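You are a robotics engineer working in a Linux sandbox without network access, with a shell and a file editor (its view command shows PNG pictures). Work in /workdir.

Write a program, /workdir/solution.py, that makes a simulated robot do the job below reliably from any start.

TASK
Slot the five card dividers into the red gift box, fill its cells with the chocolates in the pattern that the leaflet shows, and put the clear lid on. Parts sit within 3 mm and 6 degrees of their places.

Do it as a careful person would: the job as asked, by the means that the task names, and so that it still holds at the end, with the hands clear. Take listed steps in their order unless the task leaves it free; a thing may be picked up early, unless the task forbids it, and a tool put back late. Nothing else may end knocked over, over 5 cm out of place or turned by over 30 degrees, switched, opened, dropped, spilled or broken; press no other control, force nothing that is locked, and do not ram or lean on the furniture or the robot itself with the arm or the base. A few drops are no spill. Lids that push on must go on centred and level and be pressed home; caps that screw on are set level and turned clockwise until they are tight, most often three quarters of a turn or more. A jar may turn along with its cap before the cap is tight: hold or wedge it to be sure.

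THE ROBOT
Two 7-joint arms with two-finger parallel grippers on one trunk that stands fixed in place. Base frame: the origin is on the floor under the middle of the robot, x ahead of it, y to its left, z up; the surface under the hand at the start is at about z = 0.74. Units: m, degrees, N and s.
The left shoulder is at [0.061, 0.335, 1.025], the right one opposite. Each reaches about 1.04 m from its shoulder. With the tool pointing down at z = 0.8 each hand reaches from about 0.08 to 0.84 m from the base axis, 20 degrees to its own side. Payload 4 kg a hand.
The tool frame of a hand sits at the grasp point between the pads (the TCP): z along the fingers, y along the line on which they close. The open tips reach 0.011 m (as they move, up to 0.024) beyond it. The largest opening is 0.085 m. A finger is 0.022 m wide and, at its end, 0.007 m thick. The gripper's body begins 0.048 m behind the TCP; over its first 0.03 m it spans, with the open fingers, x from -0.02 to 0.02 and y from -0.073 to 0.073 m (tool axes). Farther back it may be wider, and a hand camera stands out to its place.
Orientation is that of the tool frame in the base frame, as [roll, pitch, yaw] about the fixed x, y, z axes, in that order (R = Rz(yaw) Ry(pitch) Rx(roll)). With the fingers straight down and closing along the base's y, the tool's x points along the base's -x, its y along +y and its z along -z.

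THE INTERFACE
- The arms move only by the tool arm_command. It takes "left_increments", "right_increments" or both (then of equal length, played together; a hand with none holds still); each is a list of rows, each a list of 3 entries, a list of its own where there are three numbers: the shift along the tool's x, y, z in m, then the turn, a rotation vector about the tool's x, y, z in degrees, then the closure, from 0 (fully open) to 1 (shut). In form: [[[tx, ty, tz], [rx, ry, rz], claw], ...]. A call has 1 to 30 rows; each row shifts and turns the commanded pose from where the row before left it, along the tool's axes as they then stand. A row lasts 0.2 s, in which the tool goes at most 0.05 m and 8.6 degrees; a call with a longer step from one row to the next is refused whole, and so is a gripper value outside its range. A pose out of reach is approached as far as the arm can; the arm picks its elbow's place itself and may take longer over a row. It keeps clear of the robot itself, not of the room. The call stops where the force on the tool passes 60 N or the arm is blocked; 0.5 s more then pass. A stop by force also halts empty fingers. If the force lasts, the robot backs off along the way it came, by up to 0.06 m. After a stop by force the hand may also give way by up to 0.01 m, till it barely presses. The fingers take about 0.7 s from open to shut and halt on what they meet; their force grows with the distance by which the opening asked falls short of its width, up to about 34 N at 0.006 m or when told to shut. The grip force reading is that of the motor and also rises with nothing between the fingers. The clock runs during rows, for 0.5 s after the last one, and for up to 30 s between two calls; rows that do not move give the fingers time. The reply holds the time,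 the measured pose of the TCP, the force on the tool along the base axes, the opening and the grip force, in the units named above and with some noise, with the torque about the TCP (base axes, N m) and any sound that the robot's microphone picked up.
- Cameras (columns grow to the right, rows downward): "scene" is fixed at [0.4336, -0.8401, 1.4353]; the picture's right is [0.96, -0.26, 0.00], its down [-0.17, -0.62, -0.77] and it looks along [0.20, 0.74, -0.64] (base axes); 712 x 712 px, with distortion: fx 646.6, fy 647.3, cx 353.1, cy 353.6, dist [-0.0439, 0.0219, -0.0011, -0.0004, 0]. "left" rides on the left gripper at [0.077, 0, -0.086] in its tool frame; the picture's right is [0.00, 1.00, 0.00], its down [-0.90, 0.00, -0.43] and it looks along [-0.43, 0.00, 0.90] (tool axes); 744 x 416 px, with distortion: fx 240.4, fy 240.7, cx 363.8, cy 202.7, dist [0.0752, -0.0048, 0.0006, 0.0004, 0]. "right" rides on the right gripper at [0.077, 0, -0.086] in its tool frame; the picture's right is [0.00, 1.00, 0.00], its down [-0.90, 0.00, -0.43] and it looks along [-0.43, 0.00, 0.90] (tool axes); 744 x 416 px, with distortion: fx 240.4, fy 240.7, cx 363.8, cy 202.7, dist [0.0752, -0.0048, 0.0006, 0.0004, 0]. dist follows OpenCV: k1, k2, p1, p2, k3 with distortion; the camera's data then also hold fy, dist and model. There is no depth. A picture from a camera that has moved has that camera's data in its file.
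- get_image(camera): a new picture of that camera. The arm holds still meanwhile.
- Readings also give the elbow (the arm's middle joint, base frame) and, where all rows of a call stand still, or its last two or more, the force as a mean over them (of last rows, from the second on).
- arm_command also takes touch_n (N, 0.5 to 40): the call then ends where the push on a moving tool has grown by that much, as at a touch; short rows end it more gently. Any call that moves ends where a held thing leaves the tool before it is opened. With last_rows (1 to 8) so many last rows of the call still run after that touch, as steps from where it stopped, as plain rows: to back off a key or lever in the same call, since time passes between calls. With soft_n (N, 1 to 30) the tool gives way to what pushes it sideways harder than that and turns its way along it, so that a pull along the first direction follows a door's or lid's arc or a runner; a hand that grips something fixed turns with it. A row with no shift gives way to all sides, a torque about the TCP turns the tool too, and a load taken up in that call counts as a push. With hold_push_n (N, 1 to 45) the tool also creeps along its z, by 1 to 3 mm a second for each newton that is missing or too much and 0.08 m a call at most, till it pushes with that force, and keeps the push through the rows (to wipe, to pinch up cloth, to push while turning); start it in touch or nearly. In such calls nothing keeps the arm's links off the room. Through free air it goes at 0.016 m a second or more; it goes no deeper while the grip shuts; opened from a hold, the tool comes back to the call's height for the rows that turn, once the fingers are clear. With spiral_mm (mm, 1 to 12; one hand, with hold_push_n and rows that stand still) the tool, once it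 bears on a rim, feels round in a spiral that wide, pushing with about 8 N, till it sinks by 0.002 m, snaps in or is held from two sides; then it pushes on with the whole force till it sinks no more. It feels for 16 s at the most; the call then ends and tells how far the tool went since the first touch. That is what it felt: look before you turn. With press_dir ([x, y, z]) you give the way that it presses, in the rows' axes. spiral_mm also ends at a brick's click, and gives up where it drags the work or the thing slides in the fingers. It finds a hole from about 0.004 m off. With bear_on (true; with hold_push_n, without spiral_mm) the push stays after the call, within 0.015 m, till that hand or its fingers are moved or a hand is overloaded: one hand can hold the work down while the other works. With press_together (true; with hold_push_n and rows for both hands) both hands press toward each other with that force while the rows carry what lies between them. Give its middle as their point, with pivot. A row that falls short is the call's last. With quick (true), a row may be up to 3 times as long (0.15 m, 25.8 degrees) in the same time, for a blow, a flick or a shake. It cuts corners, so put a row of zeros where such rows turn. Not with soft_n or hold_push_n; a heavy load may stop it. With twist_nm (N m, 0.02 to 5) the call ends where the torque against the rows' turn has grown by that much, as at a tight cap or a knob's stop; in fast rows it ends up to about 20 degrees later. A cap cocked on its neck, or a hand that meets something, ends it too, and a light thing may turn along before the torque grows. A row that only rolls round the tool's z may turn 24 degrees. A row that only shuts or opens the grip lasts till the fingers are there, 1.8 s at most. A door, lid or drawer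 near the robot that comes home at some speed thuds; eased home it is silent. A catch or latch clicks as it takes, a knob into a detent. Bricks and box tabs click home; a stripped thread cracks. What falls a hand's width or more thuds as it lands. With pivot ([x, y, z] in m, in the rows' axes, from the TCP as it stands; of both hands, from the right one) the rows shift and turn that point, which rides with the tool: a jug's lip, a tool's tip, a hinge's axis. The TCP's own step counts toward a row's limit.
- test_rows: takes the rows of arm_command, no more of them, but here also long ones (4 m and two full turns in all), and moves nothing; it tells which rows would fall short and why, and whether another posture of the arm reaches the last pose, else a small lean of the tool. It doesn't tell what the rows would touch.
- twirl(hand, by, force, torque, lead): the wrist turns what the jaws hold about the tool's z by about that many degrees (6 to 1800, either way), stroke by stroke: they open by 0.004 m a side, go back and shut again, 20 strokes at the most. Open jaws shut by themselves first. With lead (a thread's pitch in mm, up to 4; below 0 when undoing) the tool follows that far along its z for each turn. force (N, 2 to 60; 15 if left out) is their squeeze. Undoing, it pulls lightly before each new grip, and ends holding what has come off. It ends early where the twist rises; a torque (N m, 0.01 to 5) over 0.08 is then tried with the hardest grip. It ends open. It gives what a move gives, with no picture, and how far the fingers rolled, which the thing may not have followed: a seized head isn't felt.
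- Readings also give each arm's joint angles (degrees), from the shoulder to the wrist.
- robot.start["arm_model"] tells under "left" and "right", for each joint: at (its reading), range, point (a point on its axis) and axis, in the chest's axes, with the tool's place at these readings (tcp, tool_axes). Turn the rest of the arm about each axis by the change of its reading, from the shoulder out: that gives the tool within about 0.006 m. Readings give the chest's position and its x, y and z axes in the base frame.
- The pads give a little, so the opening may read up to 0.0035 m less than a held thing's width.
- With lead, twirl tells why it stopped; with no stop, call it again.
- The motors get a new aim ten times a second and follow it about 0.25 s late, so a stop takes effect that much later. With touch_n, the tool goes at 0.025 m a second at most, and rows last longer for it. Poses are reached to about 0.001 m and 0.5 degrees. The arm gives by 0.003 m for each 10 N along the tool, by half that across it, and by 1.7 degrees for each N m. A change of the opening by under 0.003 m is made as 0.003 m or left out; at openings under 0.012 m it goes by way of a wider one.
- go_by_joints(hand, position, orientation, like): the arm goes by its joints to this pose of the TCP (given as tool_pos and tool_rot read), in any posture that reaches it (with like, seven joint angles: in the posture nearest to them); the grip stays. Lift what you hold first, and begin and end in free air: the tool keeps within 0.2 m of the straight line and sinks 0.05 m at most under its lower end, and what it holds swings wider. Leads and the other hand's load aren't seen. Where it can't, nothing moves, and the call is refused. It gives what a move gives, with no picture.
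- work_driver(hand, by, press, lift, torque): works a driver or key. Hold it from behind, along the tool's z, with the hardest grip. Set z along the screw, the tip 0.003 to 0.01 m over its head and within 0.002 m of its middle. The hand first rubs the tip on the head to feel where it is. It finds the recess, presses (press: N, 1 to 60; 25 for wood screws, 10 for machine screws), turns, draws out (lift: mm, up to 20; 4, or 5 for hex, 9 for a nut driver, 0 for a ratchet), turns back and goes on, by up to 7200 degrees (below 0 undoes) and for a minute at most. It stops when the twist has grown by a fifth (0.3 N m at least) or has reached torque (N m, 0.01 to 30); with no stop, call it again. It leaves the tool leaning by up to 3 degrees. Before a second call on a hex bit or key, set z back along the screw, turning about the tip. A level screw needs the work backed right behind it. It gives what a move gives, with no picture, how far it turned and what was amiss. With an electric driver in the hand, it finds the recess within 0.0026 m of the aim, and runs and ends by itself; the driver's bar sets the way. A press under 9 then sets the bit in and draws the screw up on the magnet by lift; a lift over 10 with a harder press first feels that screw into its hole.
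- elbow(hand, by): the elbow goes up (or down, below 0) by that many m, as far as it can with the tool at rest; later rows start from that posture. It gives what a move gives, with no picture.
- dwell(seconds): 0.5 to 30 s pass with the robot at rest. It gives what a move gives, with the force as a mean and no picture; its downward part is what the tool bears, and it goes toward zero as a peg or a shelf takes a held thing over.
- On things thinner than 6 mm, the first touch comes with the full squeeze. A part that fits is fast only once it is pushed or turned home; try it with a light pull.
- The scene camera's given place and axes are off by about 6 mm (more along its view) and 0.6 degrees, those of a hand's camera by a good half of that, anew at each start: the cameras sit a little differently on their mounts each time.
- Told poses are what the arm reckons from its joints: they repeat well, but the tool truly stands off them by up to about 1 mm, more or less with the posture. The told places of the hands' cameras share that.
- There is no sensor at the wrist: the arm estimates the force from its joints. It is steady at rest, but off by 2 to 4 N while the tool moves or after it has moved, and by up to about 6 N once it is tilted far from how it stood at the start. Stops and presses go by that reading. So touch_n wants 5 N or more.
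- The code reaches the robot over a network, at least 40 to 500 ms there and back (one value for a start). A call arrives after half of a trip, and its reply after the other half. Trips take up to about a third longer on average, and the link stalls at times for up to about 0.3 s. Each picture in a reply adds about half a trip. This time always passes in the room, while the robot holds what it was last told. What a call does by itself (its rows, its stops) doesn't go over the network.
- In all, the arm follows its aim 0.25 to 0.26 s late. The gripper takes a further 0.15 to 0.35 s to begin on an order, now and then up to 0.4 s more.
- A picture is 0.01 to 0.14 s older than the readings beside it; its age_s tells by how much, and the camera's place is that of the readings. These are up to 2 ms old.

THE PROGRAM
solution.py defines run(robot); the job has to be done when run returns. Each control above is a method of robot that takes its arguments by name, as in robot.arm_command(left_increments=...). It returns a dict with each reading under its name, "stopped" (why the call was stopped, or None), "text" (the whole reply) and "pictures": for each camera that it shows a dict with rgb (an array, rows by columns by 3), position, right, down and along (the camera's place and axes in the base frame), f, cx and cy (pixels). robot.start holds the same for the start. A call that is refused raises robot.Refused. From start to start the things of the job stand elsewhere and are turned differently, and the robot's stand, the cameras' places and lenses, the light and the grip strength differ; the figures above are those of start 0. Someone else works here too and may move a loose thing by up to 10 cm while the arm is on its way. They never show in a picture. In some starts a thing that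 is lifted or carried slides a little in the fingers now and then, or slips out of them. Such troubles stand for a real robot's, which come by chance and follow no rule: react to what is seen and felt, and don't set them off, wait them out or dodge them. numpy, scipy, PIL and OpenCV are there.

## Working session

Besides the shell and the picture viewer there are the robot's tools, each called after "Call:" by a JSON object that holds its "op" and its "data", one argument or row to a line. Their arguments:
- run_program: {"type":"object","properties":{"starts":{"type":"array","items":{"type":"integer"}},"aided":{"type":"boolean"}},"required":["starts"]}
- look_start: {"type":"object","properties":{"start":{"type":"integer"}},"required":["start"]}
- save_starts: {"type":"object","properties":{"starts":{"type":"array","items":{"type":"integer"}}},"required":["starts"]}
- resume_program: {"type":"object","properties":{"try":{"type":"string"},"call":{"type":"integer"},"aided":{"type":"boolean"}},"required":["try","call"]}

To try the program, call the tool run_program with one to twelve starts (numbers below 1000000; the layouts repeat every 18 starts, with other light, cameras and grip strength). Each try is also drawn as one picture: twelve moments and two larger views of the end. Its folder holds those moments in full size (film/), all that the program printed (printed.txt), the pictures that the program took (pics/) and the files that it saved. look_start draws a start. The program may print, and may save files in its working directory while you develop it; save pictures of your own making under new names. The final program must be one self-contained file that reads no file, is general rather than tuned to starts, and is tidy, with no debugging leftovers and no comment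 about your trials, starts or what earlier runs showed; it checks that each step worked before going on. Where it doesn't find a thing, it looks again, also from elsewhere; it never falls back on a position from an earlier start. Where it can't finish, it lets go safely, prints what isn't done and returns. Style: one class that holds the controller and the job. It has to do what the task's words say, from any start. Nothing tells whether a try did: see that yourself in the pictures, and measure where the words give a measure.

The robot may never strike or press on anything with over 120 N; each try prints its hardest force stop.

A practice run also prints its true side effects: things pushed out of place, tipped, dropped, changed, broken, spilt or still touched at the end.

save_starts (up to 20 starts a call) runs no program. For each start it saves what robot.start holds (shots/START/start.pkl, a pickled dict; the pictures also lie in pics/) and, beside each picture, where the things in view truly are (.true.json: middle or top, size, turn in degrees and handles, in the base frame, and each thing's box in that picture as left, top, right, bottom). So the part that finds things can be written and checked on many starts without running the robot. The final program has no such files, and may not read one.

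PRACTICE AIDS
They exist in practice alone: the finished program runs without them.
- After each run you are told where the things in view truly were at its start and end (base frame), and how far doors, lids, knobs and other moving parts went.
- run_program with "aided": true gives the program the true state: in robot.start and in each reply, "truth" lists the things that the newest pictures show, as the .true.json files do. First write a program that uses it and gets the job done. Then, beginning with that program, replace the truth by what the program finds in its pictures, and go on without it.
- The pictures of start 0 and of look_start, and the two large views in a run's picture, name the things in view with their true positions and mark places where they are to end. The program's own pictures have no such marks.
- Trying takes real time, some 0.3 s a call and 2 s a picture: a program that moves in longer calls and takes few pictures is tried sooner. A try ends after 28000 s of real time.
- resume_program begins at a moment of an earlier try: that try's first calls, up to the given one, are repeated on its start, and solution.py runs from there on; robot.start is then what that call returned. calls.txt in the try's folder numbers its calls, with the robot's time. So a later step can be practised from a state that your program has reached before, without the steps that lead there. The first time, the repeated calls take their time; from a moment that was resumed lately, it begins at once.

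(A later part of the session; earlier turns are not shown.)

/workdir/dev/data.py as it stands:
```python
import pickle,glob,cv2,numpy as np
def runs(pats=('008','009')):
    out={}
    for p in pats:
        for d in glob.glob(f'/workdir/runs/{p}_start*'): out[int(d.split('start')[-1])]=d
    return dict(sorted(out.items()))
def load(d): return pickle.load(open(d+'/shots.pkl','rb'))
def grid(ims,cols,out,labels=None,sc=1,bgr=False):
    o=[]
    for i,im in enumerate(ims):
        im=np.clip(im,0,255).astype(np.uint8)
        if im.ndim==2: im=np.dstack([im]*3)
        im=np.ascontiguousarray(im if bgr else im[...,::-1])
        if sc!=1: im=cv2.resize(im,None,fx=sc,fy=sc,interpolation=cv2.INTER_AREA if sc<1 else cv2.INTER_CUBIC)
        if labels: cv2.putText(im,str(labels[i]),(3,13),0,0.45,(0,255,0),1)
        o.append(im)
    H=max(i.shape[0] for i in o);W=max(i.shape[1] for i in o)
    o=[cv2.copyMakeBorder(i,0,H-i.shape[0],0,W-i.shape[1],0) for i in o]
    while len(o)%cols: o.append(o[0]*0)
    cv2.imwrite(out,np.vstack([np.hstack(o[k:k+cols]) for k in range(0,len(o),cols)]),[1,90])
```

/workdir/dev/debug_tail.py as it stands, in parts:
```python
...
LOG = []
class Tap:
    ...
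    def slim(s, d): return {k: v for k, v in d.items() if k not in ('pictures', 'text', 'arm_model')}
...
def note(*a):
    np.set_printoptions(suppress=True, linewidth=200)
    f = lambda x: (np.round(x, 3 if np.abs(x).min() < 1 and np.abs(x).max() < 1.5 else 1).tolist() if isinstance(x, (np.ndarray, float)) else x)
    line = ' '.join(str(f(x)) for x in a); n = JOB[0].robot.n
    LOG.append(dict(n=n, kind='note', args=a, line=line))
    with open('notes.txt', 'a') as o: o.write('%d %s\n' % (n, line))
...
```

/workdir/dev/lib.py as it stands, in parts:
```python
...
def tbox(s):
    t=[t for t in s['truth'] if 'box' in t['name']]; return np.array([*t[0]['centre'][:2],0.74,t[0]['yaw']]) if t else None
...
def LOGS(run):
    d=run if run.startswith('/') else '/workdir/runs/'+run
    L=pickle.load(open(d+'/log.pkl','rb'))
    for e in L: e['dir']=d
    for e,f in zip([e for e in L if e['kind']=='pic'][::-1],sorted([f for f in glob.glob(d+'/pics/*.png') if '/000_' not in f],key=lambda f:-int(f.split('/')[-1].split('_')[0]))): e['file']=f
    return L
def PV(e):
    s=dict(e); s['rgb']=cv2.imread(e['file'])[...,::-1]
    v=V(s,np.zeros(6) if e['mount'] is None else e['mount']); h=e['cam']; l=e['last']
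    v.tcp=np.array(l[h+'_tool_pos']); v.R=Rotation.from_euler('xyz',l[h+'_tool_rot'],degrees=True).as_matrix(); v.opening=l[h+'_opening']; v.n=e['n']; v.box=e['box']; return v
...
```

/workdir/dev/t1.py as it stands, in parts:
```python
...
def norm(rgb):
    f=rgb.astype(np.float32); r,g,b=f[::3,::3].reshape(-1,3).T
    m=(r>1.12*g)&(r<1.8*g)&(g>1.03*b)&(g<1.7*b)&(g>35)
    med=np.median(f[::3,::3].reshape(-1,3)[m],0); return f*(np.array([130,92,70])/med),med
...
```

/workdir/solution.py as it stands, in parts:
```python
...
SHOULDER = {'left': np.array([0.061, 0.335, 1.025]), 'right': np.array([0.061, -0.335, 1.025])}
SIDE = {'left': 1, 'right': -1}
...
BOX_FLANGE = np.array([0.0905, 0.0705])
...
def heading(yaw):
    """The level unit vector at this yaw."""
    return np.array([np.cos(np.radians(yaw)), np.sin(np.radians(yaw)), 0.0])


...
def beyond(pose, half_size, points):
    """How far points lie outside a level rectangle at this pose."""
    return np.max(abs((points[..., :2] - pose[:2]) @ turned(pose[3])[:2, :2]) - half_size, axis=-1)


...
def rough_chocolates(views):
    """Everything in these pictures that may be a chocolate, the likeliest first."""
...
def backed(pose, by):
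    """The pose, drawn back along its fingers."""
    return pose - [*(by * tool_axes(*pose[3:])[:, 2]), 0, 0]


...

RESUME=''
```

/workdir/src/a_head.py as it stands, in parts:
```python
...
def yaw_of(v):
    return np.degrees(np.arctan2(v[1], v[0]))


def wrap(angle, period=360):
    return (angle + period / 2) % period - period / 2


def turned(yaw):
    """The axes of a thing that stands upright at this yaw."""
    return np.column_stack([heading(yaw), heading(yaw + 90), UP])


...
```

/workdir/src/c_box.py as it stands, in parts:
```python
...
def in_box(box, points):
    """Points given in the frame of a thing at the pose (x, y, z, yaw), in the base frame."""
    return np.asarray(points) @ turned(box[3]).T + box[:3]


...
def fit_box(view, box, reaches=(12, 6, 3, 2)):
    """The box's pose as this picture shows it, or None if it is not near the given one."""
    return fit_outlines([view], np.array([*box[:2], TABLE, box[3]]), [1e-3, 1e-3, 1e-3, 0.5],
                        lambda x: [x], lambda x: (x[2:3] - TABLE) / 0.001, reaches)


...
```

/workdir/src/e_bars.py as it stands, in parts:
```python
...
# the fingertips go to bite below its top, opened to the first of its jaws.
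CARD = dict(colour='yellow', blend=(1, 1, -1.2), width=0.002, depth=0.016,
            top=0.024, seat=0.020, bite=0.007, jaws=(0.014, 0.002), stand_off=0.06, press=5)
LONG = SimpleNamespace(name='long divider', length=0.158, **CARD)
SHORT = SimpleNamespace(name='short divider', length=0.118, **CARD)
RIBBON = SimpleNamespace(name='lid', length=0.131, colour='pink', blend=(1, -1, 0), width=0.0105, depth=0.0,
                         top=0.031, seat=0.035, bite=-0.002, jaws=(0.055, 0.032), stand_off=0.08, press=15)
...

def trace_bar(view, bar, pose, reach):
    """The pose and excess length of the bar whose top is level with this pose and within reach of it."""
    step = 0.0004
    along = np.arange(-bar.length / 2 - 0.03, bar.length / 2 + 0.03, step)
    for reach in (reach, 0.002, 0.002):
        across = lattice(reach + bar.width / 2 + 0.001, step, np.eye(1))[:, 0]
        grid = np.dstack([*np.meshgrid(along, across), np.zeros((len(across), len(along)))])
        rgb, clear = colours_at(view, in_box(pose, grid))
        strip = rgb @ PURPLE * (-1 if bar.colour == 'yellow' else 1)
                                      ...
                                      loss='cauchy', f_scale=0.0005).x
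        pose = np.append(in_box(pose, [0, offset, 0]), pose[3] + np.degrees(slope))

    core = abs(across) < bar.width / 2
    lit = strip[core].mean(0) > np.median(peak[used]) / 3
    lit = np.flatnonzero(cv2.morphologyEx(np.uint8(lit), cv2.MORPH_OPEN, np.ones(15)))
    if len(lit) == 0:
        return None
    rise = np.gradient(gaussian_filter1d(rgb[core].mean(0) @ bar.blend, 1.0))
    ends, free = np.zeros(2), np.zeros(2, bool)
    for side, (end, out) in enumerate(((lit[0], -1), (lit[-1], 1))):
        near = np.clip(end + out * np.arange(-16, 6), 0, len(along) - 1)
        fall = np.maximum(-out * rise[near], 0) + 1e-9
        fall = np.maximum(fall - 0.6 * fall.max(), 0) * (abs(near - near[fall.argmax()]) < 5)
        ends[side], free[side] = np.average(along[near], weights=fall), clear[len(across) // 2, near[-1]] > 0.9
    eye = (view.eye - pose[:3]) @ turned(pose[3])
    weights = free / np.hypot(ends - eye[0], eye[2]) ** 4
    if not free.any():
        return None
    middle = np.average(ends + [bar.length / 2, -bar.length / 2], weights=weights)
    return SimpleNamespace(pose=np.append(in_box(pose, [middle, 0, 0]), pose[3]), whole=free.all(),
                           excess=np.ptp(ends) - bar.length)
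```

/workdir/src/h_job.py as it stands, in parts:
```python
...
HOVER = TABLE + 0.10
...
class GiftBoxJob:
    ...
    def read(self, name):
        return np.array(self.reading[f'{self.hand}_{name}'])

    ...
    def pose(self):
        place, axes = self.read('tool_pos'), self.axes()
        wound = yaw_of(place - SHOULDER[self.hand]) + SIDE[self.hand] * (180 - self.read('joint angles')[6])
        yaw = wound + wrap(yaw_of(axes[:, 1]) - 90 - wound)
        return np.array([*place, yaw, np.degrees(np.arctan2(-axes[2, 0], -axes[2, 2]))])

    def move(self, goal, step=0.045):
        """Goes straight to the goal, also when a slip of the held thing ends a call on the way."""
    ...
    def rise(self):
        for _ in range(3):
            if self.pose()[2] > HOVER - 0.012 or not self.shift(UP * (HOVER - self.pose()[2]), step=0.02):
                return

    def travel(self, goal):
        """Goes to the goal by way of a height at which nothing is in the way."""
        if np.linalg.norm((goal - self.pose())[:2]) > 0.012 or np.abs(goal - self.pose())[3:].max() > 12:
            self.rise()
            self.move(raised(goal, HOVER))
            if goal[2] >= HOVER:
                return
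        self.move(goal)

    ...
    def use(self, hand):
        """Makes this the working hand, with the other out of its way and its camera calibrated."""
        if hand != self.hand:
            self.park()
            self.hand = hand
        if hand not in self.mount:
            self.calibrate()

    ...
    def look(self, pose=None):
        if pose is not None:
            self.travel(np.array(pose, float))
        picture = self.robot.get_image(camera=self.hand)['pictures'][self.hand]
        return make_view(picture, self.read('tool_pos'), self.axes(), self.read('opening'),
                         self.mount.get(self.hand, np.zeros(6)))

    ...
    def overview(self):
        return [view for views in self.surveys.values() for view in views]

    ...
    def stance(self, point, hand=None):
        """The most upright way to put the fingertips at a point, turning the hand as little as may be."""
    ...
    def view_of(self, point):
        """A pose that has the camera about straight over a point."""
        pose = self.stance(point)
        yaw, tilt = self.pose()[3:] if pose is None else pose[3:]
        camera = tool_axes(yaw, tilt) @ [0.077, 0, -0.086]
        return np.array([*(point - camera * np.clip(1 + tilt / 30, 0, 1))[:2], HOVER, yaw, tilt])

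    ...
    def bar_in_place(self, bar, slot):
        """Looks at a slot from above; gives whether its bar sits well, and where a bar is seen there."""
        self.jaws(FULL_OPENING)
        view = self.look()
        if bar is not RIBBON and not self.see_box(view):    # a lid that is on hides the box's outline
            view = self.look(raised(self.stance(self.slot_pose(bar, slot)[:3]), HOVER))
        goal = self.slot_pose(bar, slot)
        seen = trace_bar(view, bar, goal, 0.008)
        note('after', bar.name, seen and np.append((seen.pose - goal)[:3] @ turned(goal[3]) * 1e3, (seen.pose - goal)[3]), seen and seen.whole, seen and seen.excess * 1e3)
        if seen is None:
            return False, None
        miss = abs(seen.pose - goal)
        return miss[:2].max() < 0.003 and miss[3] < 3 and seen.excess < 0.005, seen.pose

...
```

View /workdir/v/a.jpg

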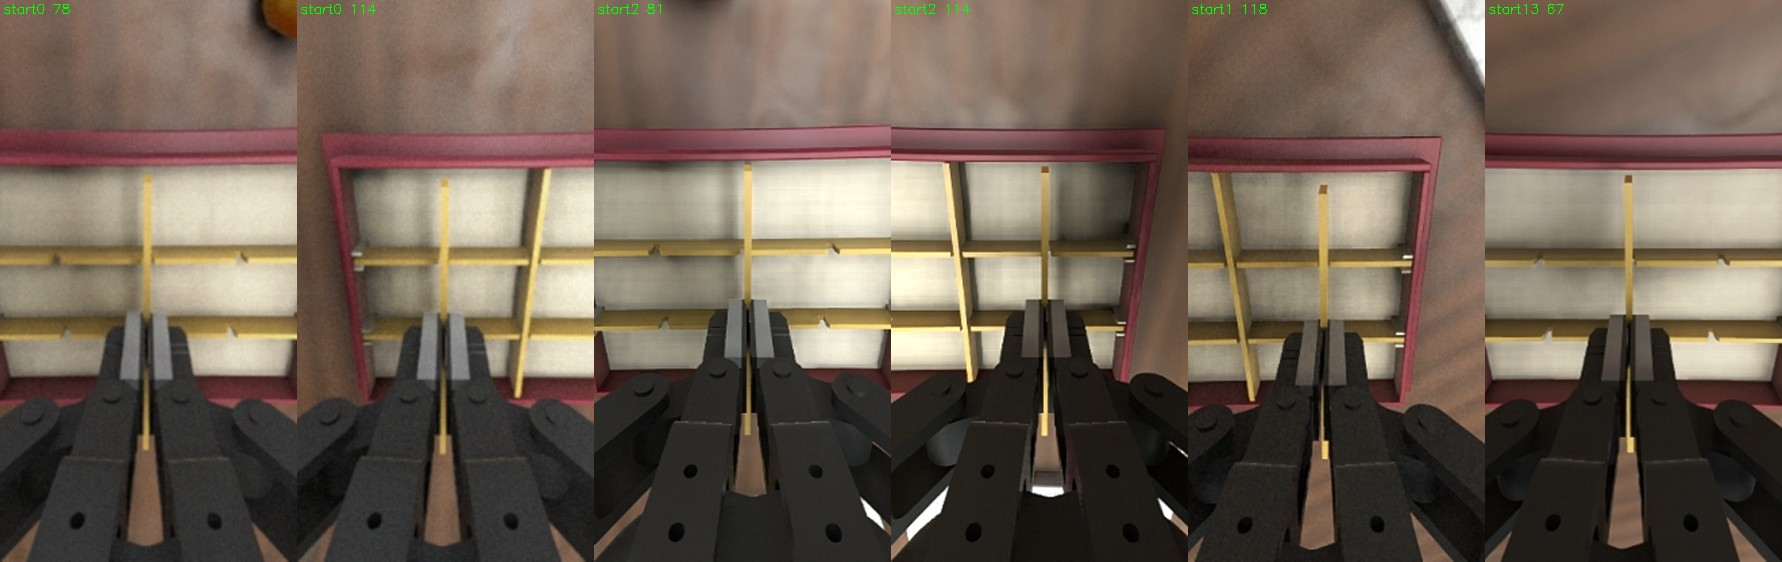

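```bash
cd /workdir/dev; ls ../runs | tr '\n' ' '; cat > t23.py <<'E'
from lib import *
import os
S=[]
for d in sorted(glob.glob('/workdir/runs/*')):
    if not os.path.exists(d+'/log.pkl'): continue
    try: L=LOGS(d)
    except Exception as ex: continue
    for i,e in enumerate(L):
        if e['kind']=='note' and e['args'][0] in('held','lying','after') and 'divider' in str(e['args'][1]):
            P=[x for x in L[:i] if x['kind']=='pic']
            if not P or not P[-1].get('truth') or P[-1]['mount'] is None or 'file' not in P[-1]: continue
            p=P[-1]; v=PV(p); bar=LONG if 'long' in e['args'][1] else SHORT
            ds=[t for t in p['truth'] if 'divider' in t['name'] and t['name'][:4]==bar.name[:4]]
            if not ds: continue
            t=min(ds,key=lambda t:np.linalg.norm(np.array(t['centre'])-v.tcp))
            c=np.array(t['centre']); pose=np.array([*c[:2],c[2]+0.008,t['yaw']])
            if t['tilt']>1 or np.linalg.norm((c-v.tcp)[:2])>0.05: continue
            pose[3]=yaw_of(v.R[:,0])+wrap(pose[3]-yaw_of(v.R[:,0]),180)
            tb=tbox(p); b=fit_box(v,v.box) if e['args'][0]!='lying' else None
            be=np.nan if b is None or tb is None else ((b[:3]-tb[:3])@turned(pose[3]))[0]*1e3
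            nxt=[x for x in L[i+1:] if x['kind']=='note' and x['args'][0] in('seat','held','after')][:1]
            v.rgb=v.rgb.astype(np.float16); v.clear=v.clear.astype(np.float16); v.truth=None
            S.append(dict(run=d.split('/')[-1],n=p['n'],k=e['args'][0],bar=bar.name,v=v,pose=pose,be=be,seat=nxt[0]['args'][2] if nxt and nxt[0]['args'][0]=='seat' else None))
print(len(S)); pickle.dump(S,open('/workdir/v/bset.pkl','wb'))
E
python t23.py
```

```text
002_start0 004_start0 005_start0 006_start0 007_start0 008_start0 008_start1 008_start14 009_start11 009_start12 009_start13 009_start17 009_start2 009_start4 009_start6 009_start8 010_start3 011_start3 012_start3 012_start7 013_start3 014_start3 015_start3 016_start3 017_start3 018_start3 019_start3 020_start0 020_start1 020_start13 020_start2 109
```

```bash
cd /workdir/dev; cat > t24.py <<'E'
from lib import *
import lib,inspect,re,collections
S=pickle.load(open('/workdir/v/bset.pkl','rb'))
for s in S: s['v'].rgb=s['v'].rgb.astype(np.float32); s['v'].clear=s['v'].clear.astype(np.float32)
src=open('/workdir/src/e_bars.py').read(); src=src[src.index('def trace_bar'):]
def variant(c,blend,corner=True):
    t=src.replace("rgb[core].mean(0) @ bar.blend","np.log(rgb[core].mean(0) + %g) @ np.array(%s)"%(c,blend))
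    if corner: t=t.replace("    weights = free /","    ends += np.clip(ends - eye[0], [0, -1], [1, 0]) * bar.depth / eye[2]\n    weights = free /")
    g=dict(vars(lib)); exec(t,g); return g['trace_bar']
F={'old':trace_bar,'log5':variant(5,(0,1,-1)),'log20':variant(20,(0,1,-1)),'log5rg':variant(5,(0.3,0.7,-1)),'log0':variant(0.1,(0,1,-1))}
for name,f in F.items():
    R=collections.defaultdict(list)
    for s in S:
        bar=LONG if 'long' in s['bar'] else SHORT
        r=f(s['v'],bar,s['pose'],0.006)
        if r is None: R[s['k'],s['bar'][:5]].append([np.nan]*3); continue
        a=((r.pose-s['pose'])[:3]@turned(s['pose'][3]))[0]*1e3
        R[s['k'],s['bar'][:5]].append([a,a-s['be'],r.excess*1e3 if r.whole else np.nan])
        s[name]=a
    print(name)
    for k,r in sorted(R.items()): r=np.array(r); print('  ',k,len(r),'nan',np.isnan(r[:,0]).sum(),'mean',np.round(np.nanmean(r,0),2),'sd',np.round(np.nanstd(r,0),2),'max',np.round(np.nanmax(abs(r),0),1))
E
python t24.py 2>&1 | grep -v -i warn | grep -v "return\|var ="
```

```text
  for k,r in sorted(R.items()): r=np.array(r); print('  ',k,len(r),'nan',np.isnan(r[:,0]).sum(),'mean',np.round(np.nanmean(r,0),2),'sd',np.round(np.nanstd(r,0),2),'max',np.round(np.nanmax(abs(r),0),1))
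  for k,r in sorted(R.items()): r=np.array(r); print('  ',k,len(r),'nan',np.isnan(r[:,0]).sum(),'mean',np.round(np.nanmean(r,0),2),'sd',np.round(np.nanstd(r,0),2),'max',np.round(np.nanmax(abs(r),0),1))
old
   ('after', 'long ') 12 nan 0 mean [-0.45 -0.15  1.76] sd [0.52 0.59 0.21] max [1.1 1.3 2.1]
   ('after', 'short') 18 nan 0 mean [-0.06 -0.22  0.76] sd [0.6  0.43 0.21] max [1.5 1.  1.1]
   ('held', 'long ') 15 nan 0 mean [-0.04  0.03  2.83] sd [0.47 0.34 0.58] max [0.9 0.7 3.7]
   ('held', 'short') 31 nan 1 mean [0.71 0.55 2.59] sd [1.21 1.14 1.43] max [3.  2.7 5.2]
   ('lying', 'long ') 12 nan 0 mean [-0.4    nan  1.83] sd [0.96  nan 0.32] max [1.7 nan 2.5]
   ('lying', 'short') 21 nan 0 mean [-0.14   nan  1.44] sd [1.07  nan 0.56] max [2.6 nan 2.7]
log5
   ('after', 'long ') 12 nan 0 mean [-0.18  0.11  4.3 ] sd [0.56 0.69 0.22] max [1.  1.4 4.8]
   ('after', 'short') 18 nan 0 mean [-1.   -1.16  1.57] sd [0.62 0.52 0.3 ] max [2.5 2.1 2.1]
   ('held', 'long ') 15 nan 0 mean [0.12 0.19 4.4 ] sd [0.52 0.33 0.78] max [0.9 0.8 5.9]
   ('held', 'short') 31 nan 1 mean [-0.45 -0.6   2.65] sd [0.54 0.49 0.65] max [1.3 1.6 3.9]
   ('lying', 'long ') 12 nan 0 mean [-0.34   nan  4.03] sd [0.86  nan 0.38] max [1.5 nan 4.7]
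   ('lying', 'short') 21 nan 0 mean [-0.86   nan  2.47] sd [0.8   nan 0.48] max [2.  nan 3.2]
log20
   ('after', 'long ') 12 nan 0 mean [-0.21  0.08  4.21] sd [0.56 0.69 0.22] max [1.  1.4 4.6]
   ('after', 'short') 18 nan 0 mean [-1.01 -1.17  1.5 ] sd [0.62 0.52 0.31] max [2.5 2.1 2.1]
   ('held', 'long ') 15 nan 0 mean [0.09 0.16 4.29] sd [0.54 0.32 0.78] max [0.9 0.8 5.8]
   ('held', 'short') 31 nan 1 mean [-0.42 -0.58  2.56] sd [0.54 0.49 0.63] max [1.3 1.6 3.7]
   ('lying', 'long ') 12 nan 0 mean [-0.37   nan  3.9 ] sd [0.88  nan 0.38] max [1.6 nan 4.7]
   ('lying', 'short') 21 nan 0 mean [-0.85   nan  2.38] sd [0.8   nan 0.48] max [2.  nan 3.1]
log5rg
   ('after', 'long ') 12 nan 0 mean [-0.17  0.12  4.53] sd [0.62 0.75 0.42] max [1.1 1.5 4.9]
   ('after', 'short') 18 nan 0 mean [-0.91 -1.07  1.91] sd [0.63 0.52 0.28] max [2.4 2.  2.5]
   ('held', 'long ') 15 nan 0 mean [0.19 0.25 4.55] sd [0.6  0.36 0.84] max [1.1 0.8 6.3]
   ('held', 'short') 31 nan 1 mean [-0.47 -0.63  2.72] sd [0.56 0.47 0.65] max [1.6 1.6 4. ]
   ('lying', 'long ') 12 nan 0 mean [-0.28   nan  3.87] sd [0.8   nan 0.79] max [1.4 nan 4.9]
   ('lying', 'short') 21 nan 0 mean [-0.86   nan  2.57] sd [0.81  nan 0.47] max [2.1 nan 3.3]
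log0
   ('after', 'long ') 12 nan 0 mean [-0.17  0.12  4.33] sd [0.56 0.69 0.22] max [1.  1.4 4.8]
   ('after', 'short') 18 nan 0 mean [-1.   -1.16  1.6 ] sd [0.61 0.52 0.3 ] max [2.5 2.1 2.2]
   ('held', 'long ') 15 nan 0 mean [0.14 0.2  4.43] sd [0.52 0.33 0.78] max [1.  0.8 5.9]
   ('held', 'short') 31 nan 1 mean [-0.45 -0.6   2.67] sd [0.54 0.49 0.66] max [1.3 1.6 4. ]
   ('lying', 'long ') 12 nan 0 mean [-0.33   nan  4.09] sd [0.86  nan 0.41] max [1.5 nan 4.8]
   ('lying', 'short') 21 nan 0 mean [-0.86   nan  2.5 ] sd [0.8   nan 0.48] max [2.  nan 3.2]
```

```bash
cd /workdir; python - <<'E'
import re
p='src/e_bars.py'; s=open(p).read()
s=s.replace("blend=(1, 1, -1.2)","hue=(0, 1, -1)").replace("blend=(1, -1, 0)","hue=(1, -1, 0)")
s=s.replace("rgb[core].mean(0) @ bar.blend","np.log(rgb[core].mean(0) + 20) @ bar.hue")
s=s.replace("""    weights = free / np.hypot(ends - eye[0], eye[2]) ** 4
    if not free.any():
        return None
""","""    if not free.any():
        return None
    ends += 0.8 * np.clip(ends - eye[0], [0, -1], [1, 0]) * bar.depth / eye[2]    # an end that shows its face
    weights = free / np.hypot(ends - eye[0], eye[2]) ** 6
""")
open(p,'w').write(s)
p='src/h_job.py'; s=open(p).read()
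s=s.replace("return miss[:2].max() < 0.003 and miss[3] < 3 and seen.excess < 0.005, seen.pose","return miss[:2].max() < 0.0035 and miss[3] < 3 and seen.excess < 0.007, seen.pose")
open(p,'w').write(s)
E
cd dev; cat > t25.py <<'E'
from lib import *
import os,collections
S=pickle.load(open('/workdir/v/bset.pkl','rb')); R=collections.defaultdict(list)
for s in S:
    s['v'].rgb=s['v'].rgb.astype(np.float32); s['v'].clear=s['v'].clear.astype(np.float32)
    bar=LONG if 'long' in s['bar'] else SHORT; r=trace_bar(s['v'],bar,s['pose'],0.006)
    if r is None: continue
    a=((r.pose-s['pose'])[:3]@turned(s['pose'][3]))[0]*1e3
    R[s['k'],s['bar'][:5]].append([a,a-s['be'],r.excess*1e3 if r.whole else np.nan])
for k,r in sorted(R.items()): r=np.array(r); print('  ',k,len(r),'mean',np.round(np.nanmean(r,0),2),'sd',np.round(np.nanstd(r,0),2),'max',np.round(np.nanmax(abs(r),0),1))
for d in sorted(glob.glob('/workdir/runs/0[12]*')):
    if not os.path.exists(d+'/log.pkl'): continue
    L=LOGS(d)
    for i,e in enumerate(L):
        if e['kind']=='note' and e['args'][0] in('lying',) and e['args'][1]=='lid' and e['args'][2] is not None:
            p=[x for x in L[:i] if x['kind']=='pic'][-1]; old=np.array(e['args'][2])/[1e3,1e3,1e3,1]
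            r=trace_bar(PV(p),RIBBON,old,0.005); print(d[-10:],p['n'],np.round((r.pose-old)[:3]@turned(old[3])*1e3,1),round(r.excess*1e3,1),round(e['args'][4],1))
        if e['kind']=='note' and e['args'][0] in('after',) and e['args'][1]=='lid' and e['args'][2] is not None:
            p=[x for x in L[:i] if x['kind']=='pic'][-1]; b=p['box']; old=np.append(in_box(b,[0,0,RIBBON.seat]),b[3]+90)
            r=trace_bar(PV(p),RIBBON,old,0.008); print(d[-10:],p['n'],'after',np.round((r.pose-old)[:3]@turned(old[3])*1e3,1),round(r.excess*1e3,1),np.round(e['args'][2],1),round(e['args'][4],1))
E
python t25.py 2>&1 | grep -v -i "warn\|var =\|print("
```

```text
   ('after', 'long ') 12 mean [0.16 0.45 4.21] sd [0.58 0.7  0.22] max [1.  1.8 4.6]
   ('after', 'short') 18 mean [-0.61 -0.77  1.83] sd [0.61 0.51 0.29] max [2.1 1.7 2.4]
   ('held', 'long ') 15 mean [0.35 0.41 4.29] sd [0.54 0.32 0.78] max [1.2 1.  5.8]
   ('held', 'short') 30 mean [0.24 0.09 3.06] sd [0.54 0.45 0.63] max [1.6 0.9 4.2]
   ('lying', 'long ') 12 mean [-0.05   nan  3.91] sd [0.89  nan 0.38] max [1.6 nan 4.7]
   ('lying', 'short') 21 mean [-0.37   nan  2.7 ] sd [0.82  nan 0.48] max [1.6 nan 3.3]
019_start3 316 [0.3 0.  0. ] 2.0 1.2
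019_start3 318 [0.2 0.  0. ] 1.7 0.9
019_start3 340 after [-0.3  0.6  0. ] 0.8 [-2.8  2.3  0.   0.1] 3.1
019_start3 342 [-0.5 -0.   0. ] 3.8 3.2
019_start3 359 after [-0.5 -2.4  0. ] 1.3 [-0.3  0.6  0.  -0. ] 1.0
020_start1 630 [0. 0. 0.] 1.4 1.1
020_start1 632 [-0. -0.  0.] 1.1 0.8
020_start1 651 after [-1.1 -0.9  0. ] 0.9 [-1.1 -0.9  0.  -0.1] 0.7
20_start13 535 [-0.3  0.   0. ] 1.6 1.0
20_start13 537 [-0.3 -0.   0. ] 1.6 1.0
20_start13 552 after [1.  0.5 0. ] 1.4 [1.2 0.5 0.  0. ] 1.2
020_start2 645 [-0.1 -0.   0. ] 1.0 0.7
020_start2 647 [-0. -0.  0.] 0.7 0.5
020_start2 667 after [ 0.  -0.1  0. ] 1.0 [ 0.2 -0.1  0.   0.3] 0.6
```

```bash
cd /workdir; sed -i 's/eye\[2\]) \*\* 6/eye[2]) ** 4/' src/e_bars.py; cat dev/build.py; cd dev; python - <<'E'
from lib import *
L=LOGS('020_start0')
for e in L:
    if 305<=e['n']<=345:
        if e['kind']=='note': print(e['n'],'   NOTE',e['line'][:150])
        elif e['kind']!='pic':
            l=e['last']; h='right'; print(e['n'],e.get('tag'),np.round(l[h+'_tool_pos'],3),np.round(l[h+'_tool_rot']),np.round(l[h+'_joint angles']))
E
```

```text
import glob,sys,re
src='\n\n\n'.join(open(f).read().strip('\n') for f in sorted(glob.glob('/workdir/src/*.py')))+'\n'
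if 'final' in sys.argv:
    src=''.join(l for l in src.splitlines(True) if not l.lstrip().startswith('note(') and '#DEV' not in l)
else:
    src+=open('/workdir/dev/debug_tail.py').read()
    r=''
    if 'resume' in sys.argv:
        import pickle,numpy as np
        run,n,code=sys.argv[sys.argv.index('resume')+1:][:3]; L=[e for e in pickle.load(open('/workdir/runs/'+run+'/log.pkl','rb')) if e['n']<=int(n)]
        P=[e for e in L if e['kind']=='pic']; M={e['cam']:e['mount'].tolist() for e in P if e['mount'] is not None}
        r='job.mount={k:np.array(v) for k,v in %r.items()}\njob.box=np.array(%r)\njob.hand=%r\n'%(M,P[-1]['box'].tolist(),P[-1]['cam'])
        r+='job.reading=job.robot.arm_command(**{job.hand+"_increments":[[[0,0,0],[0,0,0],0.0]]})\n' if 'hold' not in sys.argv else ''
        r+=code.replace(';;','\n')
    src+='\nRESUME=%r\n'%r
open('/workdir/solution.py','w').write(src); compile(src,'s','exec'); print(len(src.splitlines()),'lines')Traceback (most recent call last):
  File "<stdin>", line 7, in <module>
KeyError: 'last'
```

```bash
cd /workdir; cat dev/debug_tail.py; cd dev; python - <<'E'
from lib import *
L=LOGS('020_start0')
print([ (e['kind'],list(e.keys())) for e in L if e['kind'] not in('note','pic')][0])
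E
```

```text
# ================================================================ development only
import pickle, time, traceback
LOG = []
class Tap:
    def __init__(s, robot):
        s.r = robot; s.start = robot.start; s.Refused = robot.Refused; s.n = 0; s.last = robot.start
    def slim(s, d): return {k: v for k, v in d.items() if k not in ('pictures', 'text', 'arm_model')}
    def arm_command(s, **kw):
        r = s.r.arm_command(**kw); s.n += 1; s.last = r
        LOG.append(dict(n=s.n, kind='arm', opts={k: v for k, v in kw.items() if 'incr' not in k}, reading=s.slim(r)))
        if r['stopped'] and 'changed by as much' not in r['stopped']: note('STOPPED', r['stopped'][:200])
        for line in r['text'].splitlines():
            if 'sound' in line.lower() or 'heard' in line.lower() or 'short' in line.lower(): note('TEXT', line[:160])
        return r
    def get_image(s, camera):
        r = s.r.get_image(camera=camera); s.n += 1
        import sys
        f = sys._getframe(2)
        LOG.append(dict(n=s.n, kind='pic', cam=camera, tag=f.f_code.co_name, truth=r.get('truth'), last=s.slim(s.last), mount=JOB[0].mount.get(camera), box=None if JOB[0].box is None else JOB[0].box.copy(),
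                        **{k: v for k, v in r['pictures'][camera].items() if k != 'rgb'}))
        return r
JOB = []
def note(*a):
    np.set_printoptions(suppress=True, linewidth=200)
    f = lambda x: (np.round(x, 3 if np.abs(x).min() < 1 and np.abs(x).max() < 1.5 else 1).tolist() if isinstance(x, (np.ndarray, float)) else x)
    line = ' '.join(str(f(x)) for x in a); n = JOB[0].robot.n
    LOG.append(dict(n=n, kind='note', args=a, line=line))
    with open('notes.txt', 'a') as o: o.write('%d %s\n' % (n, line))
def run(robot):
    JOB.append(GiftBoxJob(Tap(robot)))
    try:
        if RESUME: exec(RESUME, dict(globals(), job=JOB[0]))
        else: JOB[0].work()
    except Exception as e:
        note('FAILED', traceback.format_exc()); print('FAILED', repr(e))
    finally:
        note('END t=%.0f cpu=%.0f' % (JOB[0].reading['t'], time.process_time()))
        pickle.dump(LOG, open('log.pkl', 'wb'))
('arm', ['n', 'kind', 'opts', 'reading', 'dir'])
```

```bash
cd /workdir/dev; python - <<'E'
from lib import *
L=LOGS('020_start0')
for e in L:
    if 300<=e['n']<=350:
        if e['kind']=='note': print(e['n'],'   NOTE',e['line'][:150])
        elif e['kind']!='pic':
            l=e['reading']; h='right'; R=Rotation.from_euler('xyz',l[h+'_tool_rot'],degrees=True).as_matrix(); print(e['n'],np.round(l[h+'_tool_pos'],3),round(yaw_of(R[:,1])-90),round(np.degrees(np.arctan2(-R[2,0],-R[2,2]))),np.round(l[h+'_joint angles']))
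import pickle
s=pickle.load(open(glob.glob('/workdir/shots/0/start.pkl')[0],'rb')); 
for j in s['arm_model']['right']['joints'] if 'joints' in s['arm_model']['right'] else [s['arm_model']['right']]: print(j)
E
```

```text
301 [ 0.635 -0.004  0.808] -217 0 [ 33.  61.  10.  51.  -9.  69. -62.]
302 [ 0.637 -0.004  0.808] -217 0 [ 33.  61.  10.  49. -10.  70. -62.]
303 [ 0.637 -0.004  0.786] -217 0 [ 33.  63.  10.  50. -10.  68. -62.]
303    NOTE centre [1.1, 0.2, 2.1, -0.1, 0.3] 0.0
304 [ 0.636 -0.005  0.787] -216 0 [ 33.  62.  10.  52.  -9.  67. -61.]
305 [0.638 0.    0.787] -217 0 [ 33.  63.  10.  49. -10.  69. -62.]
305    NOTE pushed [-0.774, 0.824, -0.1, -0.129, 0.2] [0.2, 0.7, 1.0]
306 [ 0.639 -0.001  0.839] -217 0 [ 33.  60.  10.  46.  -9.  75. -62.]
307 [ 0.639 -0.001  0.84 ] -217 0 [ 33.  60.  10.  46.  -9.  75. -62.]
308 [0.576 0.044 0.84 ] -217 0 [ 40.  55.  10.  57.  -9.  68. -68.]
309    NOTE content dark 0.609 -0.145
309    NOTE cell 11 dark ('dark', np.True_) [-0.996, -0.507]
310 [0.576 0.123 0.84 ] -217 0 [ 44.  64.  11.  37. -10.  79. -75.]
311    NOTE rim 0.039669514
311    NOTE cell 3 gold None None
312 [ 0.502 -0.109  0.84 ] -217 0 [ 32.  38.   9.  94.  -8.  49. -56.]
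314 [ 0.554 -0.04   0.839] -217 0 [ 36.  46.  10.  76.  -8.  59. -62.]
315    NOTE examine gold [0.527, -0.074, 0.757] [526.7, -73.7, 753.8] [0.129, 0.992, 0.0] 0.98
315    NOTE grip 3.8 [0.5, -0.1, 0.8, -97.4, 30.0] -60.0
316 [ 0.553 -0.04   0.84 ] -217 0 [ 36.  46.  10.  76.  -8.  59. -62.]
317 [ 0.528 -0.063  0.84 ] -97 30 [37. 59. -9. 56. 26. 90. 34.]
318 [ 0.528 -0.063  0.802] -97 30 [37. 62. -8. 58. 26. 86. 32.]
319 [ 0.528 -0.063  0.771] -97 30 [37. 64. -8. 58. 27. 83. 31.]
320 [ 0.528 -0.063  0.772] -97 30 [37. 64. -8. 58. 27. 83. 31.]
320    NOTE gripped 25.2 [-0.1, 0.0, 20.8]
321 [ 0.528 -0.063  0.839] -97 30 [37. 59. -8. 56. 26. 89. 33.]
322 [ 0.373 -0.06   0.841] -200 -60 [  92.   49.   17.  123. -111.  -50.   15.]
323 [ 0.374 -0.059  0.806] -200 -60 [  92.   55.   16.  122. -109.  -48.   10.]
324    NOTE stage [0.4, -0.1, 0.8, -200.0, -60.0] 0.0 1.0
325 [ 0.375 -0.06   0.84 ] -200 -60 [  92.   49.   16.  122. -110.  -51.   15.]
326 [ 0.447 -0.086  0.84 ] -200 -60 [ 84.  50.  22. 124. -98. -44.  12.]
327 [ 0.447 -0.085  0.787] -200 -60 [ 84.  59.  22. 122. -94. -42.   3.]
328 [ 0.447 -0.086  0.761] -200 -60 [ 84.  63.  21. 121. -93. -42.  -1.]
328    NOTE touch -0.705
329 [ 0.446 -0.086  0.762] -200 -60 [ 84.  62.  21. 121. -93. -41.  -1.]
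330 [ 0.446 -0.086  0.762] -200 -60 [ 84.  62.  21. 121. -93. -41.  -1.]
331 [ 0.446 -0.086  0.84 ] -200 -60 [ 84.  50.  22. 124. -98. -44.  12.]
332 [ 0.447 -0.086  0.84 ] -200 -60 [ 84.  50.  22. 124. -98. -44.  12.]
333 [ 0.448 -0.133  0.841] -200 0 [   4.   37.  -35.  105. -151.  -47.  107.]
335 [ 0.479 -0.05   0.839] -200 0 [  14.   44.  -34.   90. -152.  -54.  103.]
336    NOTE examine gold [0.464, -0.092, 0.752] [462.5, -92.5, 751.0] [0.0, 0.0, 1.0] 1.1
336    NOTE grip 0.001 [0.5, -0.1, 0.8, -200.0, 0.0] None
337 [ 0.48  -0.05   0.839] -200 0 [  14.   44.  -34.   90. -152.  -54.  103.]
338 [ 0.462 -0.092  0.84 ] -200 0 [   8.   41.  -35.   98. -151.  -50.  104.]
339 [ 0.463 -0.092  0.802] -200 0 [  10.   44.  -32.  100. -149.  -45.  102.]
340 [ 0.463 -0.092  0.772] -200 0 [  11.   47.  -30.  101. -146.  -42.  100.]
341 [ 0.463 -0.092  0.772] -200 0 [  11.   47.  -30.  101. -146.  -42.  100.]
341    NOTE gripped 24.8 [-0.4, 0.0, 21.0]
342 [ 0.463 -0.093  0.841] -200 0 [   8.   40.  -35.   98. -152.  -51.  105.]
343 [0.639 0.076 0.84 ] -226 0 [  30.   71.  -27.   25. -155.  -86.   93.]
344 [0.638 0.076 0.812] -226 0 [  30.   72.  -27.   28. -154.  -83.   92.]
346 [0.638 0.076 0.787] -226 0 [  29.   73.  -28.   30. -153.  -80.   92.]
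346    NOTE release 3 [-0.611, -0.787, 0.075, -0.048, 0.1] 0.0
347 [0.638 0.076 0.787] -226 0 [  29.   73.  -28.   30. -153.  -80.   92.]
348 [0.638 0.076 0.787] -226 0 [  29.   73.  -28.   30. -153.  -80.   92.]
349 [0.638 0.076 0.84 ] -226 0 [  30.   71.  -29.   25. -153.  -87.   93.]
350 [0.638 0.076 0.84 ] -226 0 [  30.   71.  -29.   25. -153.  -87.   93.]
{'at': [-14.2, 32.84, -50.07, 86.28, 25.78, 72.96, 141.03], 'range': [[-175.0, 175.0], [-126.0, 126.0], [-175.0, 175.0], [2.0, 145.0], [-175.0, 175.0], [-117.0, 117.0], [-175.0, 175.0]], 'point': [[0.06, -0.33, -0.1284], [0.0587, -0.3352, 0.0], [0.1677, -0.3694, 0.1768], [0.2754, -0.3924, 0.3562], [0.4273, -0.2621, 0.2978], [0.506, -0.1983, 0.2668], [0.5059, -0.1981, 0.0993]], 'axis': [[0.0, 0.0, 1.0], [0.2454, 0.9694, 0.0], [-0.5258, 0.1331, -0.8402], [-0.4671, 0.7803, 0.4159], [-0.7435, -0.6012, 0.2928], [-0.6288, 0.7776, 0.0001], [-0.0002, -0.0003, 1.0]], 'slides': [False, False, False, False, False, False, False], 'tcp': [0.5059, -0.1981, -0.0427], 'tool_axes': [[-1.0, 0.0001, -0.0002], [0.0001, 1.0, 0.0003], [0.0002, 0.0003, -1.0]]}
```

```bash
cd /workdir; python - <<'E'
p='dev/debug_tail.py'; s=open(p).read()
s=s.replace("    def get_image(s, camera):","""    def go_by_joints(s, **kw):
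        try: r = s.r.go_by_joints(**kw)
        except s.Refused as e: note('REFUSED', str(e)[:300]); raise
        s.n += 1; s.last = r
        LOG.append(dict(n=s.n, kind='arm', opts=kw, reading=s.slim(r))); note('JOINTS', r['stopped'], np.array(r[kw['hand'] + '_joint angles']), r['t'])
        return r
    def get_image(s, camera):""")
open(p,'w').write(s)
E
python dev/build.py resume 020_start0 335 "st=pickle.loads(__import__('base64').b64decode('$(python -c "
import pickle,base64
print(base64.b64encode(pickle.dumps({'j':[-14.2,32.8,-50.1,86.3,25.8,73.0,141.0]})).decode())")'));;print(job.reading['t'],job.read('joint angles'));;job.shift(UP*0.16);;print(job.reading['t'],job.read('joint angles'));;r=job.robot.go_by_joints(hand='right',position=[0.45,-0.25,1.0],orientation=[180,0,0],like=[0,35,0,90,0,55,0]);;print(r['text'])"; tail -c 400 solution.py
```

```text
1394 lines
\').b64decode(\'gASVSwAAAAAAAAB9lIwBapRdlChHwCxmZmZmZmZHQEBmZmZmZmZHwEkMzMzMzM1HQFWTMzMzMzNHQDnMzMzMzM1HQFJAAAAAAABHQGGgAAAAAABlcy4=\'))\nprint(job.reading[\'t\'],job.read(\'joint angles\'))\njob.shift(UP*0.16)\nprint(job.reading[\'t\'],job.read(\'joint angles\'))\nr=job.robot.go_by_joints(hand=\'right\',position=[0.45,-0.25,1.0],orientation=[180,0,0],like=[0,35,0,90,0,55,0])\nprint(r[\'text\'])'
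```

Call:
{"op": "resume_program", "data": {
  "try": "runs/020_start0",
  "call": 335
}}

```text
start 0: the program ran to its end; ended at 469 s after 3 calls; force stops 0; side effects: none; picture: runs/021_start0/film.png
truly, at the start (base frame, m): red gift box middle [0.578, 0.036, 0.751], turned 180.0 degrees; long card divider middle [0.621, 0.327, 0.756], turned -98.0 degrees; long card divider middle [0.558, 0.335, 0.756], turned -98.0 degrees; short card divider middle [0.494, 0.344, 0.756], turned -98.0 degrees; short card divider middle [0.526, 0.34, 0.756], turned -98.0 degrees; short card divider middle [0.589, 0.331, 0.756], turned -98.0 degrees; dark chocolate middle [0.464, -0.36, 0.752], turned 159.0 degrees; dark chocolate middle [0.599, -0.319, 0.764], turned 15.0 degrees; dark chocolate middle [0.741, -0.057, 0.752], turned 70.0 degrees; dark chocolate middle [0.636, -0.22, 0.764], turned 30.0 degrees; raspberry chocolate middle [0.659, -0.368, 0.751], turned -161.0 degrees; raspberry chocolate middle [0.739, -0.319, 0.751], turned -47.0 degrees; raspberry chocolate middle [0.602, -0.398, 0.751], turned 58.0 degrees; raspberry chocolate middle [0.521, -0.313, 0.763], turned -77.0 degrees; white truffle middle [0.759, -0.172, 0.752], turned -136.0 degrees; white truffle middle [0.537, -0.409, 0.752], turned -176.0 degrees
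truly, at the end (base frame, m): red gift box middle [0.579, 0.037, 0.751], turned 180.0 degrees; long card divider middle [0.579, 0.057, 0.752], turned 180.0 degrees; long card divider middle [0.579, 0.017, 0.752], turned 180.0 degrees; short card divider middle [0.539, 0.037, 0.752], turned -90.0 degrees; short card divider middle [0.619, 0.037, 0.752], turned -90.0 degrees; short card divider middle [0.579, 0.037, 0.752], turned -90.0 degrees; dark chocolate middle [0.519, 0.077, 0.756], turned 151.0 degrees; dark chocolate middle [0.6, 0.037, 0.756], turned 22.0 degrees; dark chocolate middle [0.559, 0.036, 0.756], turned 62.0 degrees; dark chocolate middle [0.638, -0.004, 0.756], turned 28.0 degrees; raspberry chocolate middle [0.659, -0.368, 0.751], turned -161.0 degrees; raspberry chocolate middle [0.739, -0.319, 0.751], turned -47.0 degrees; raspberry chocolate middle [0.602, -0.398, 0.751], turned 58.0 degrees; raspberry chocolate middle [0.521, -0.313, 0.763], turned -77.0 degrees; white truffle middle [0.759, -0.172, 0.752], turned -136.0 degrees; white truffle middle [0.537, -0.409, 0.752], turned -176.0 degrees
456.4 [  13.5   44.1  -33.9   90.4 -151.6  -54.5  103. ]
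457.7 [  11.4   33.9  -39.3   76.2 -158.9  -77.2  109.4]
t: 469.1
left_tool_pos: [0.2792, 0.5194, 1.0216]
left_tool_rot: [-179.9, 0.1, 20.1]
left_ft_force: [-0.8, -0.7, -1.2]
left_torque: [0.14, -0.37, 0.11]
left_opening: 0.0853
left_grasp_force: 0.1
left_joint angles: [-13.6, -1.3, 27.0, 112.5, 0.7, 68.7, 20.2]
left_elbow: [0.0519, 0.334, 1.4459]
right_tool_pos: [0.4504, -0.2501, 0.9998]
right_tool_rot: [179.9, 0.2, -0.1]
right_ft_force: [1.3, 1.5, 0.9]
right_torque: [-0.19, -0.05, -0.06]
right_opening: 0.0853
right_grasp_force: 0.0
right_joint angles: [-0.4, 16.0, -15.2, 97.2, 4.5, 67.6, -16.1]
right_elbow: [0.174, -0.3359, 1.4298]
chest position: [0.0, 0.0, 1.0248]
chest axes: [[1.0, 0.0, 0.0], [0.0, 1.0, 0.0], [0.0, 0.0, 1.0]]
```

```bash
cd /workdir; python - <<'E'
p='src/h_job.py'; s=open(p).read()
s=s.replace("""        wound = yaw_of(place - SHOULDER[self.hand]) + SIDE[self.hand] * (180 - self.read('joint angles')[6])
""","""        roll = self.read('joint angles')[[4, 6]].sum()
        wound = yaw_of(place - SHOULDER[self.hand]) + SIDE[self.hand] * (180 - roll)
""")
s=s.replace('''    def travel(self, goal):
        """Goes to the goal by way of a height at which nothing is in the way."""
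''','''    def unflip(self):
        """Brings a wrist that a steep lean has flipped over back to its usual posture."""
        self.rise()
        self.move(np.array([0.45, 0.05 * SIDE[self.hand], 1.0, self.pose()[3], 0]))
        with suppress(self.robot.Refused):
            self.reading = self.robot.go_by_joints(hand=self.hand, position=[0.45, 0.25 * SIDE[self.hand], 1.0],
                                                   orientation=[180, 0, 0], like=[0, 35, 0, 90, 0, 55, 0])

    def travel(self, goal):
        """Goes to the goal by way of a height at which nothing is in the way."""
        if self.read('joint angles')[5] < 0 and abs(goal[4]) < 25 and self.pose()[2] > HOVER - 0.015:
            self.unflip()
''')
open(p,'w').write(s)
E
cat > dev/collect2.py <<'E'
job.use('right')
job.leaflet = None
T = [t for t in job.robot.start['truth'] if ('chocolate' in t['name'] or 'truffle' in t['name'])]
todo = [(f.kind, f.middle) for f in rough_chocolates(job.overview()) if f.kind == 'gold' and f.middle[0] < 0.8 and f.middle[1] < 0.1 and beyond(job.box, BOX_FLANGE, f.middle) > 0][:3]
todo += [({'d': 'dark', 'r': 'pink', 'w': 'white'}[t['name'][0]], np.array(t['centre'])) for t in T if t['name'][0] == 'w' or t.get('tilt', 0) > 10]
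for kind, point in todo:
    pose = job.stance(point)
    if pose is None: continue
    pose = backed(pose, HOVER - pose[2])
    for side in (0.045, -0.045): job.look(pose + [*(side * heading(pose[3] + 90)), 0, 0])
    top = job.view_of(point)
    job.look(top)
    job.look(top - [0, 0, 0.03, 0, 0])
    note('four', kind, point)
E
python dev/build.py; python - <<'E'
s=open('/workdir/solution.py').read().replace("RESUME=''","RESUME=%r"%open('/workdir/dev/collect2.py').read()); open('/workdir/solution.py','w').write(s)
E
python -c "
import pickle; s=pickle.load(open('/workdir/shots/13/start.pkl','rb')); print(s.keys())"; cat /workdir/shots/13/pics/*scene.true.json | head -c 900
```

```text
1405 lines
dict_keys(['stopped', 'text', 't', 'left_tool_pos', 'left_tool_rot', 'left_ft_force', 'left_torque', 'left_opening', 'left_grasp_force', 'left_joint angles', 'left_elbow', 'right_tool_pos', 'right_tool_rot', 'right_ft_force', 'right_torque', 'right_opening', 'right_grasp_force', 'right_joint angles', 'right_elbow', 'chest position', 'chest axes', 'pictures', 'arm_model'])
{"time_s": 0.0, "things": [{"name": "red gift box", "centre": [0.536, 0.089, 0.751], "size": [0.181, 0.141, 0.022], "yaw": -109.0, "tilt": 0, "foot_top_z": [0.74, 0.762], "box": [201, 333, 277, 386]}, {"name": "long card divider", "centre": [0.725, 0.319, 0.756], "size": [0.158, 0.002, 0.016], "yaw": -72.0, "tilt": 0, "foot_top_z": [0.748, 0.764], "box": [217, 262, 286, 288]}, {"name": "long card divider", "centre": [0.664, 0.3, 0.756], "size": [0.158, 0.002, 0.016], "yaw": -72.0, "tilt": 0, "foot_top_z": [0.748, 0.764], "box": [199, 278, 270, 306]}, {"name": "short card divider", "centre": [0.603, 0.281, 0.756], "size": [0.118, 0.002, 0.016], "yaw": -72.0, "tilt": 0, "foot_top_z": [0.748, 0.764], "box": [189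, 297, 243, 321]}, {"name": "short card divider", "centre": [0.633, 0.29, 0.756], "size": [0.118, 0.002, 0.016], "yaw": -72.0, "tilt": 0, "foot_top_z": [0.748, 0.764], "box": [198, 2
```

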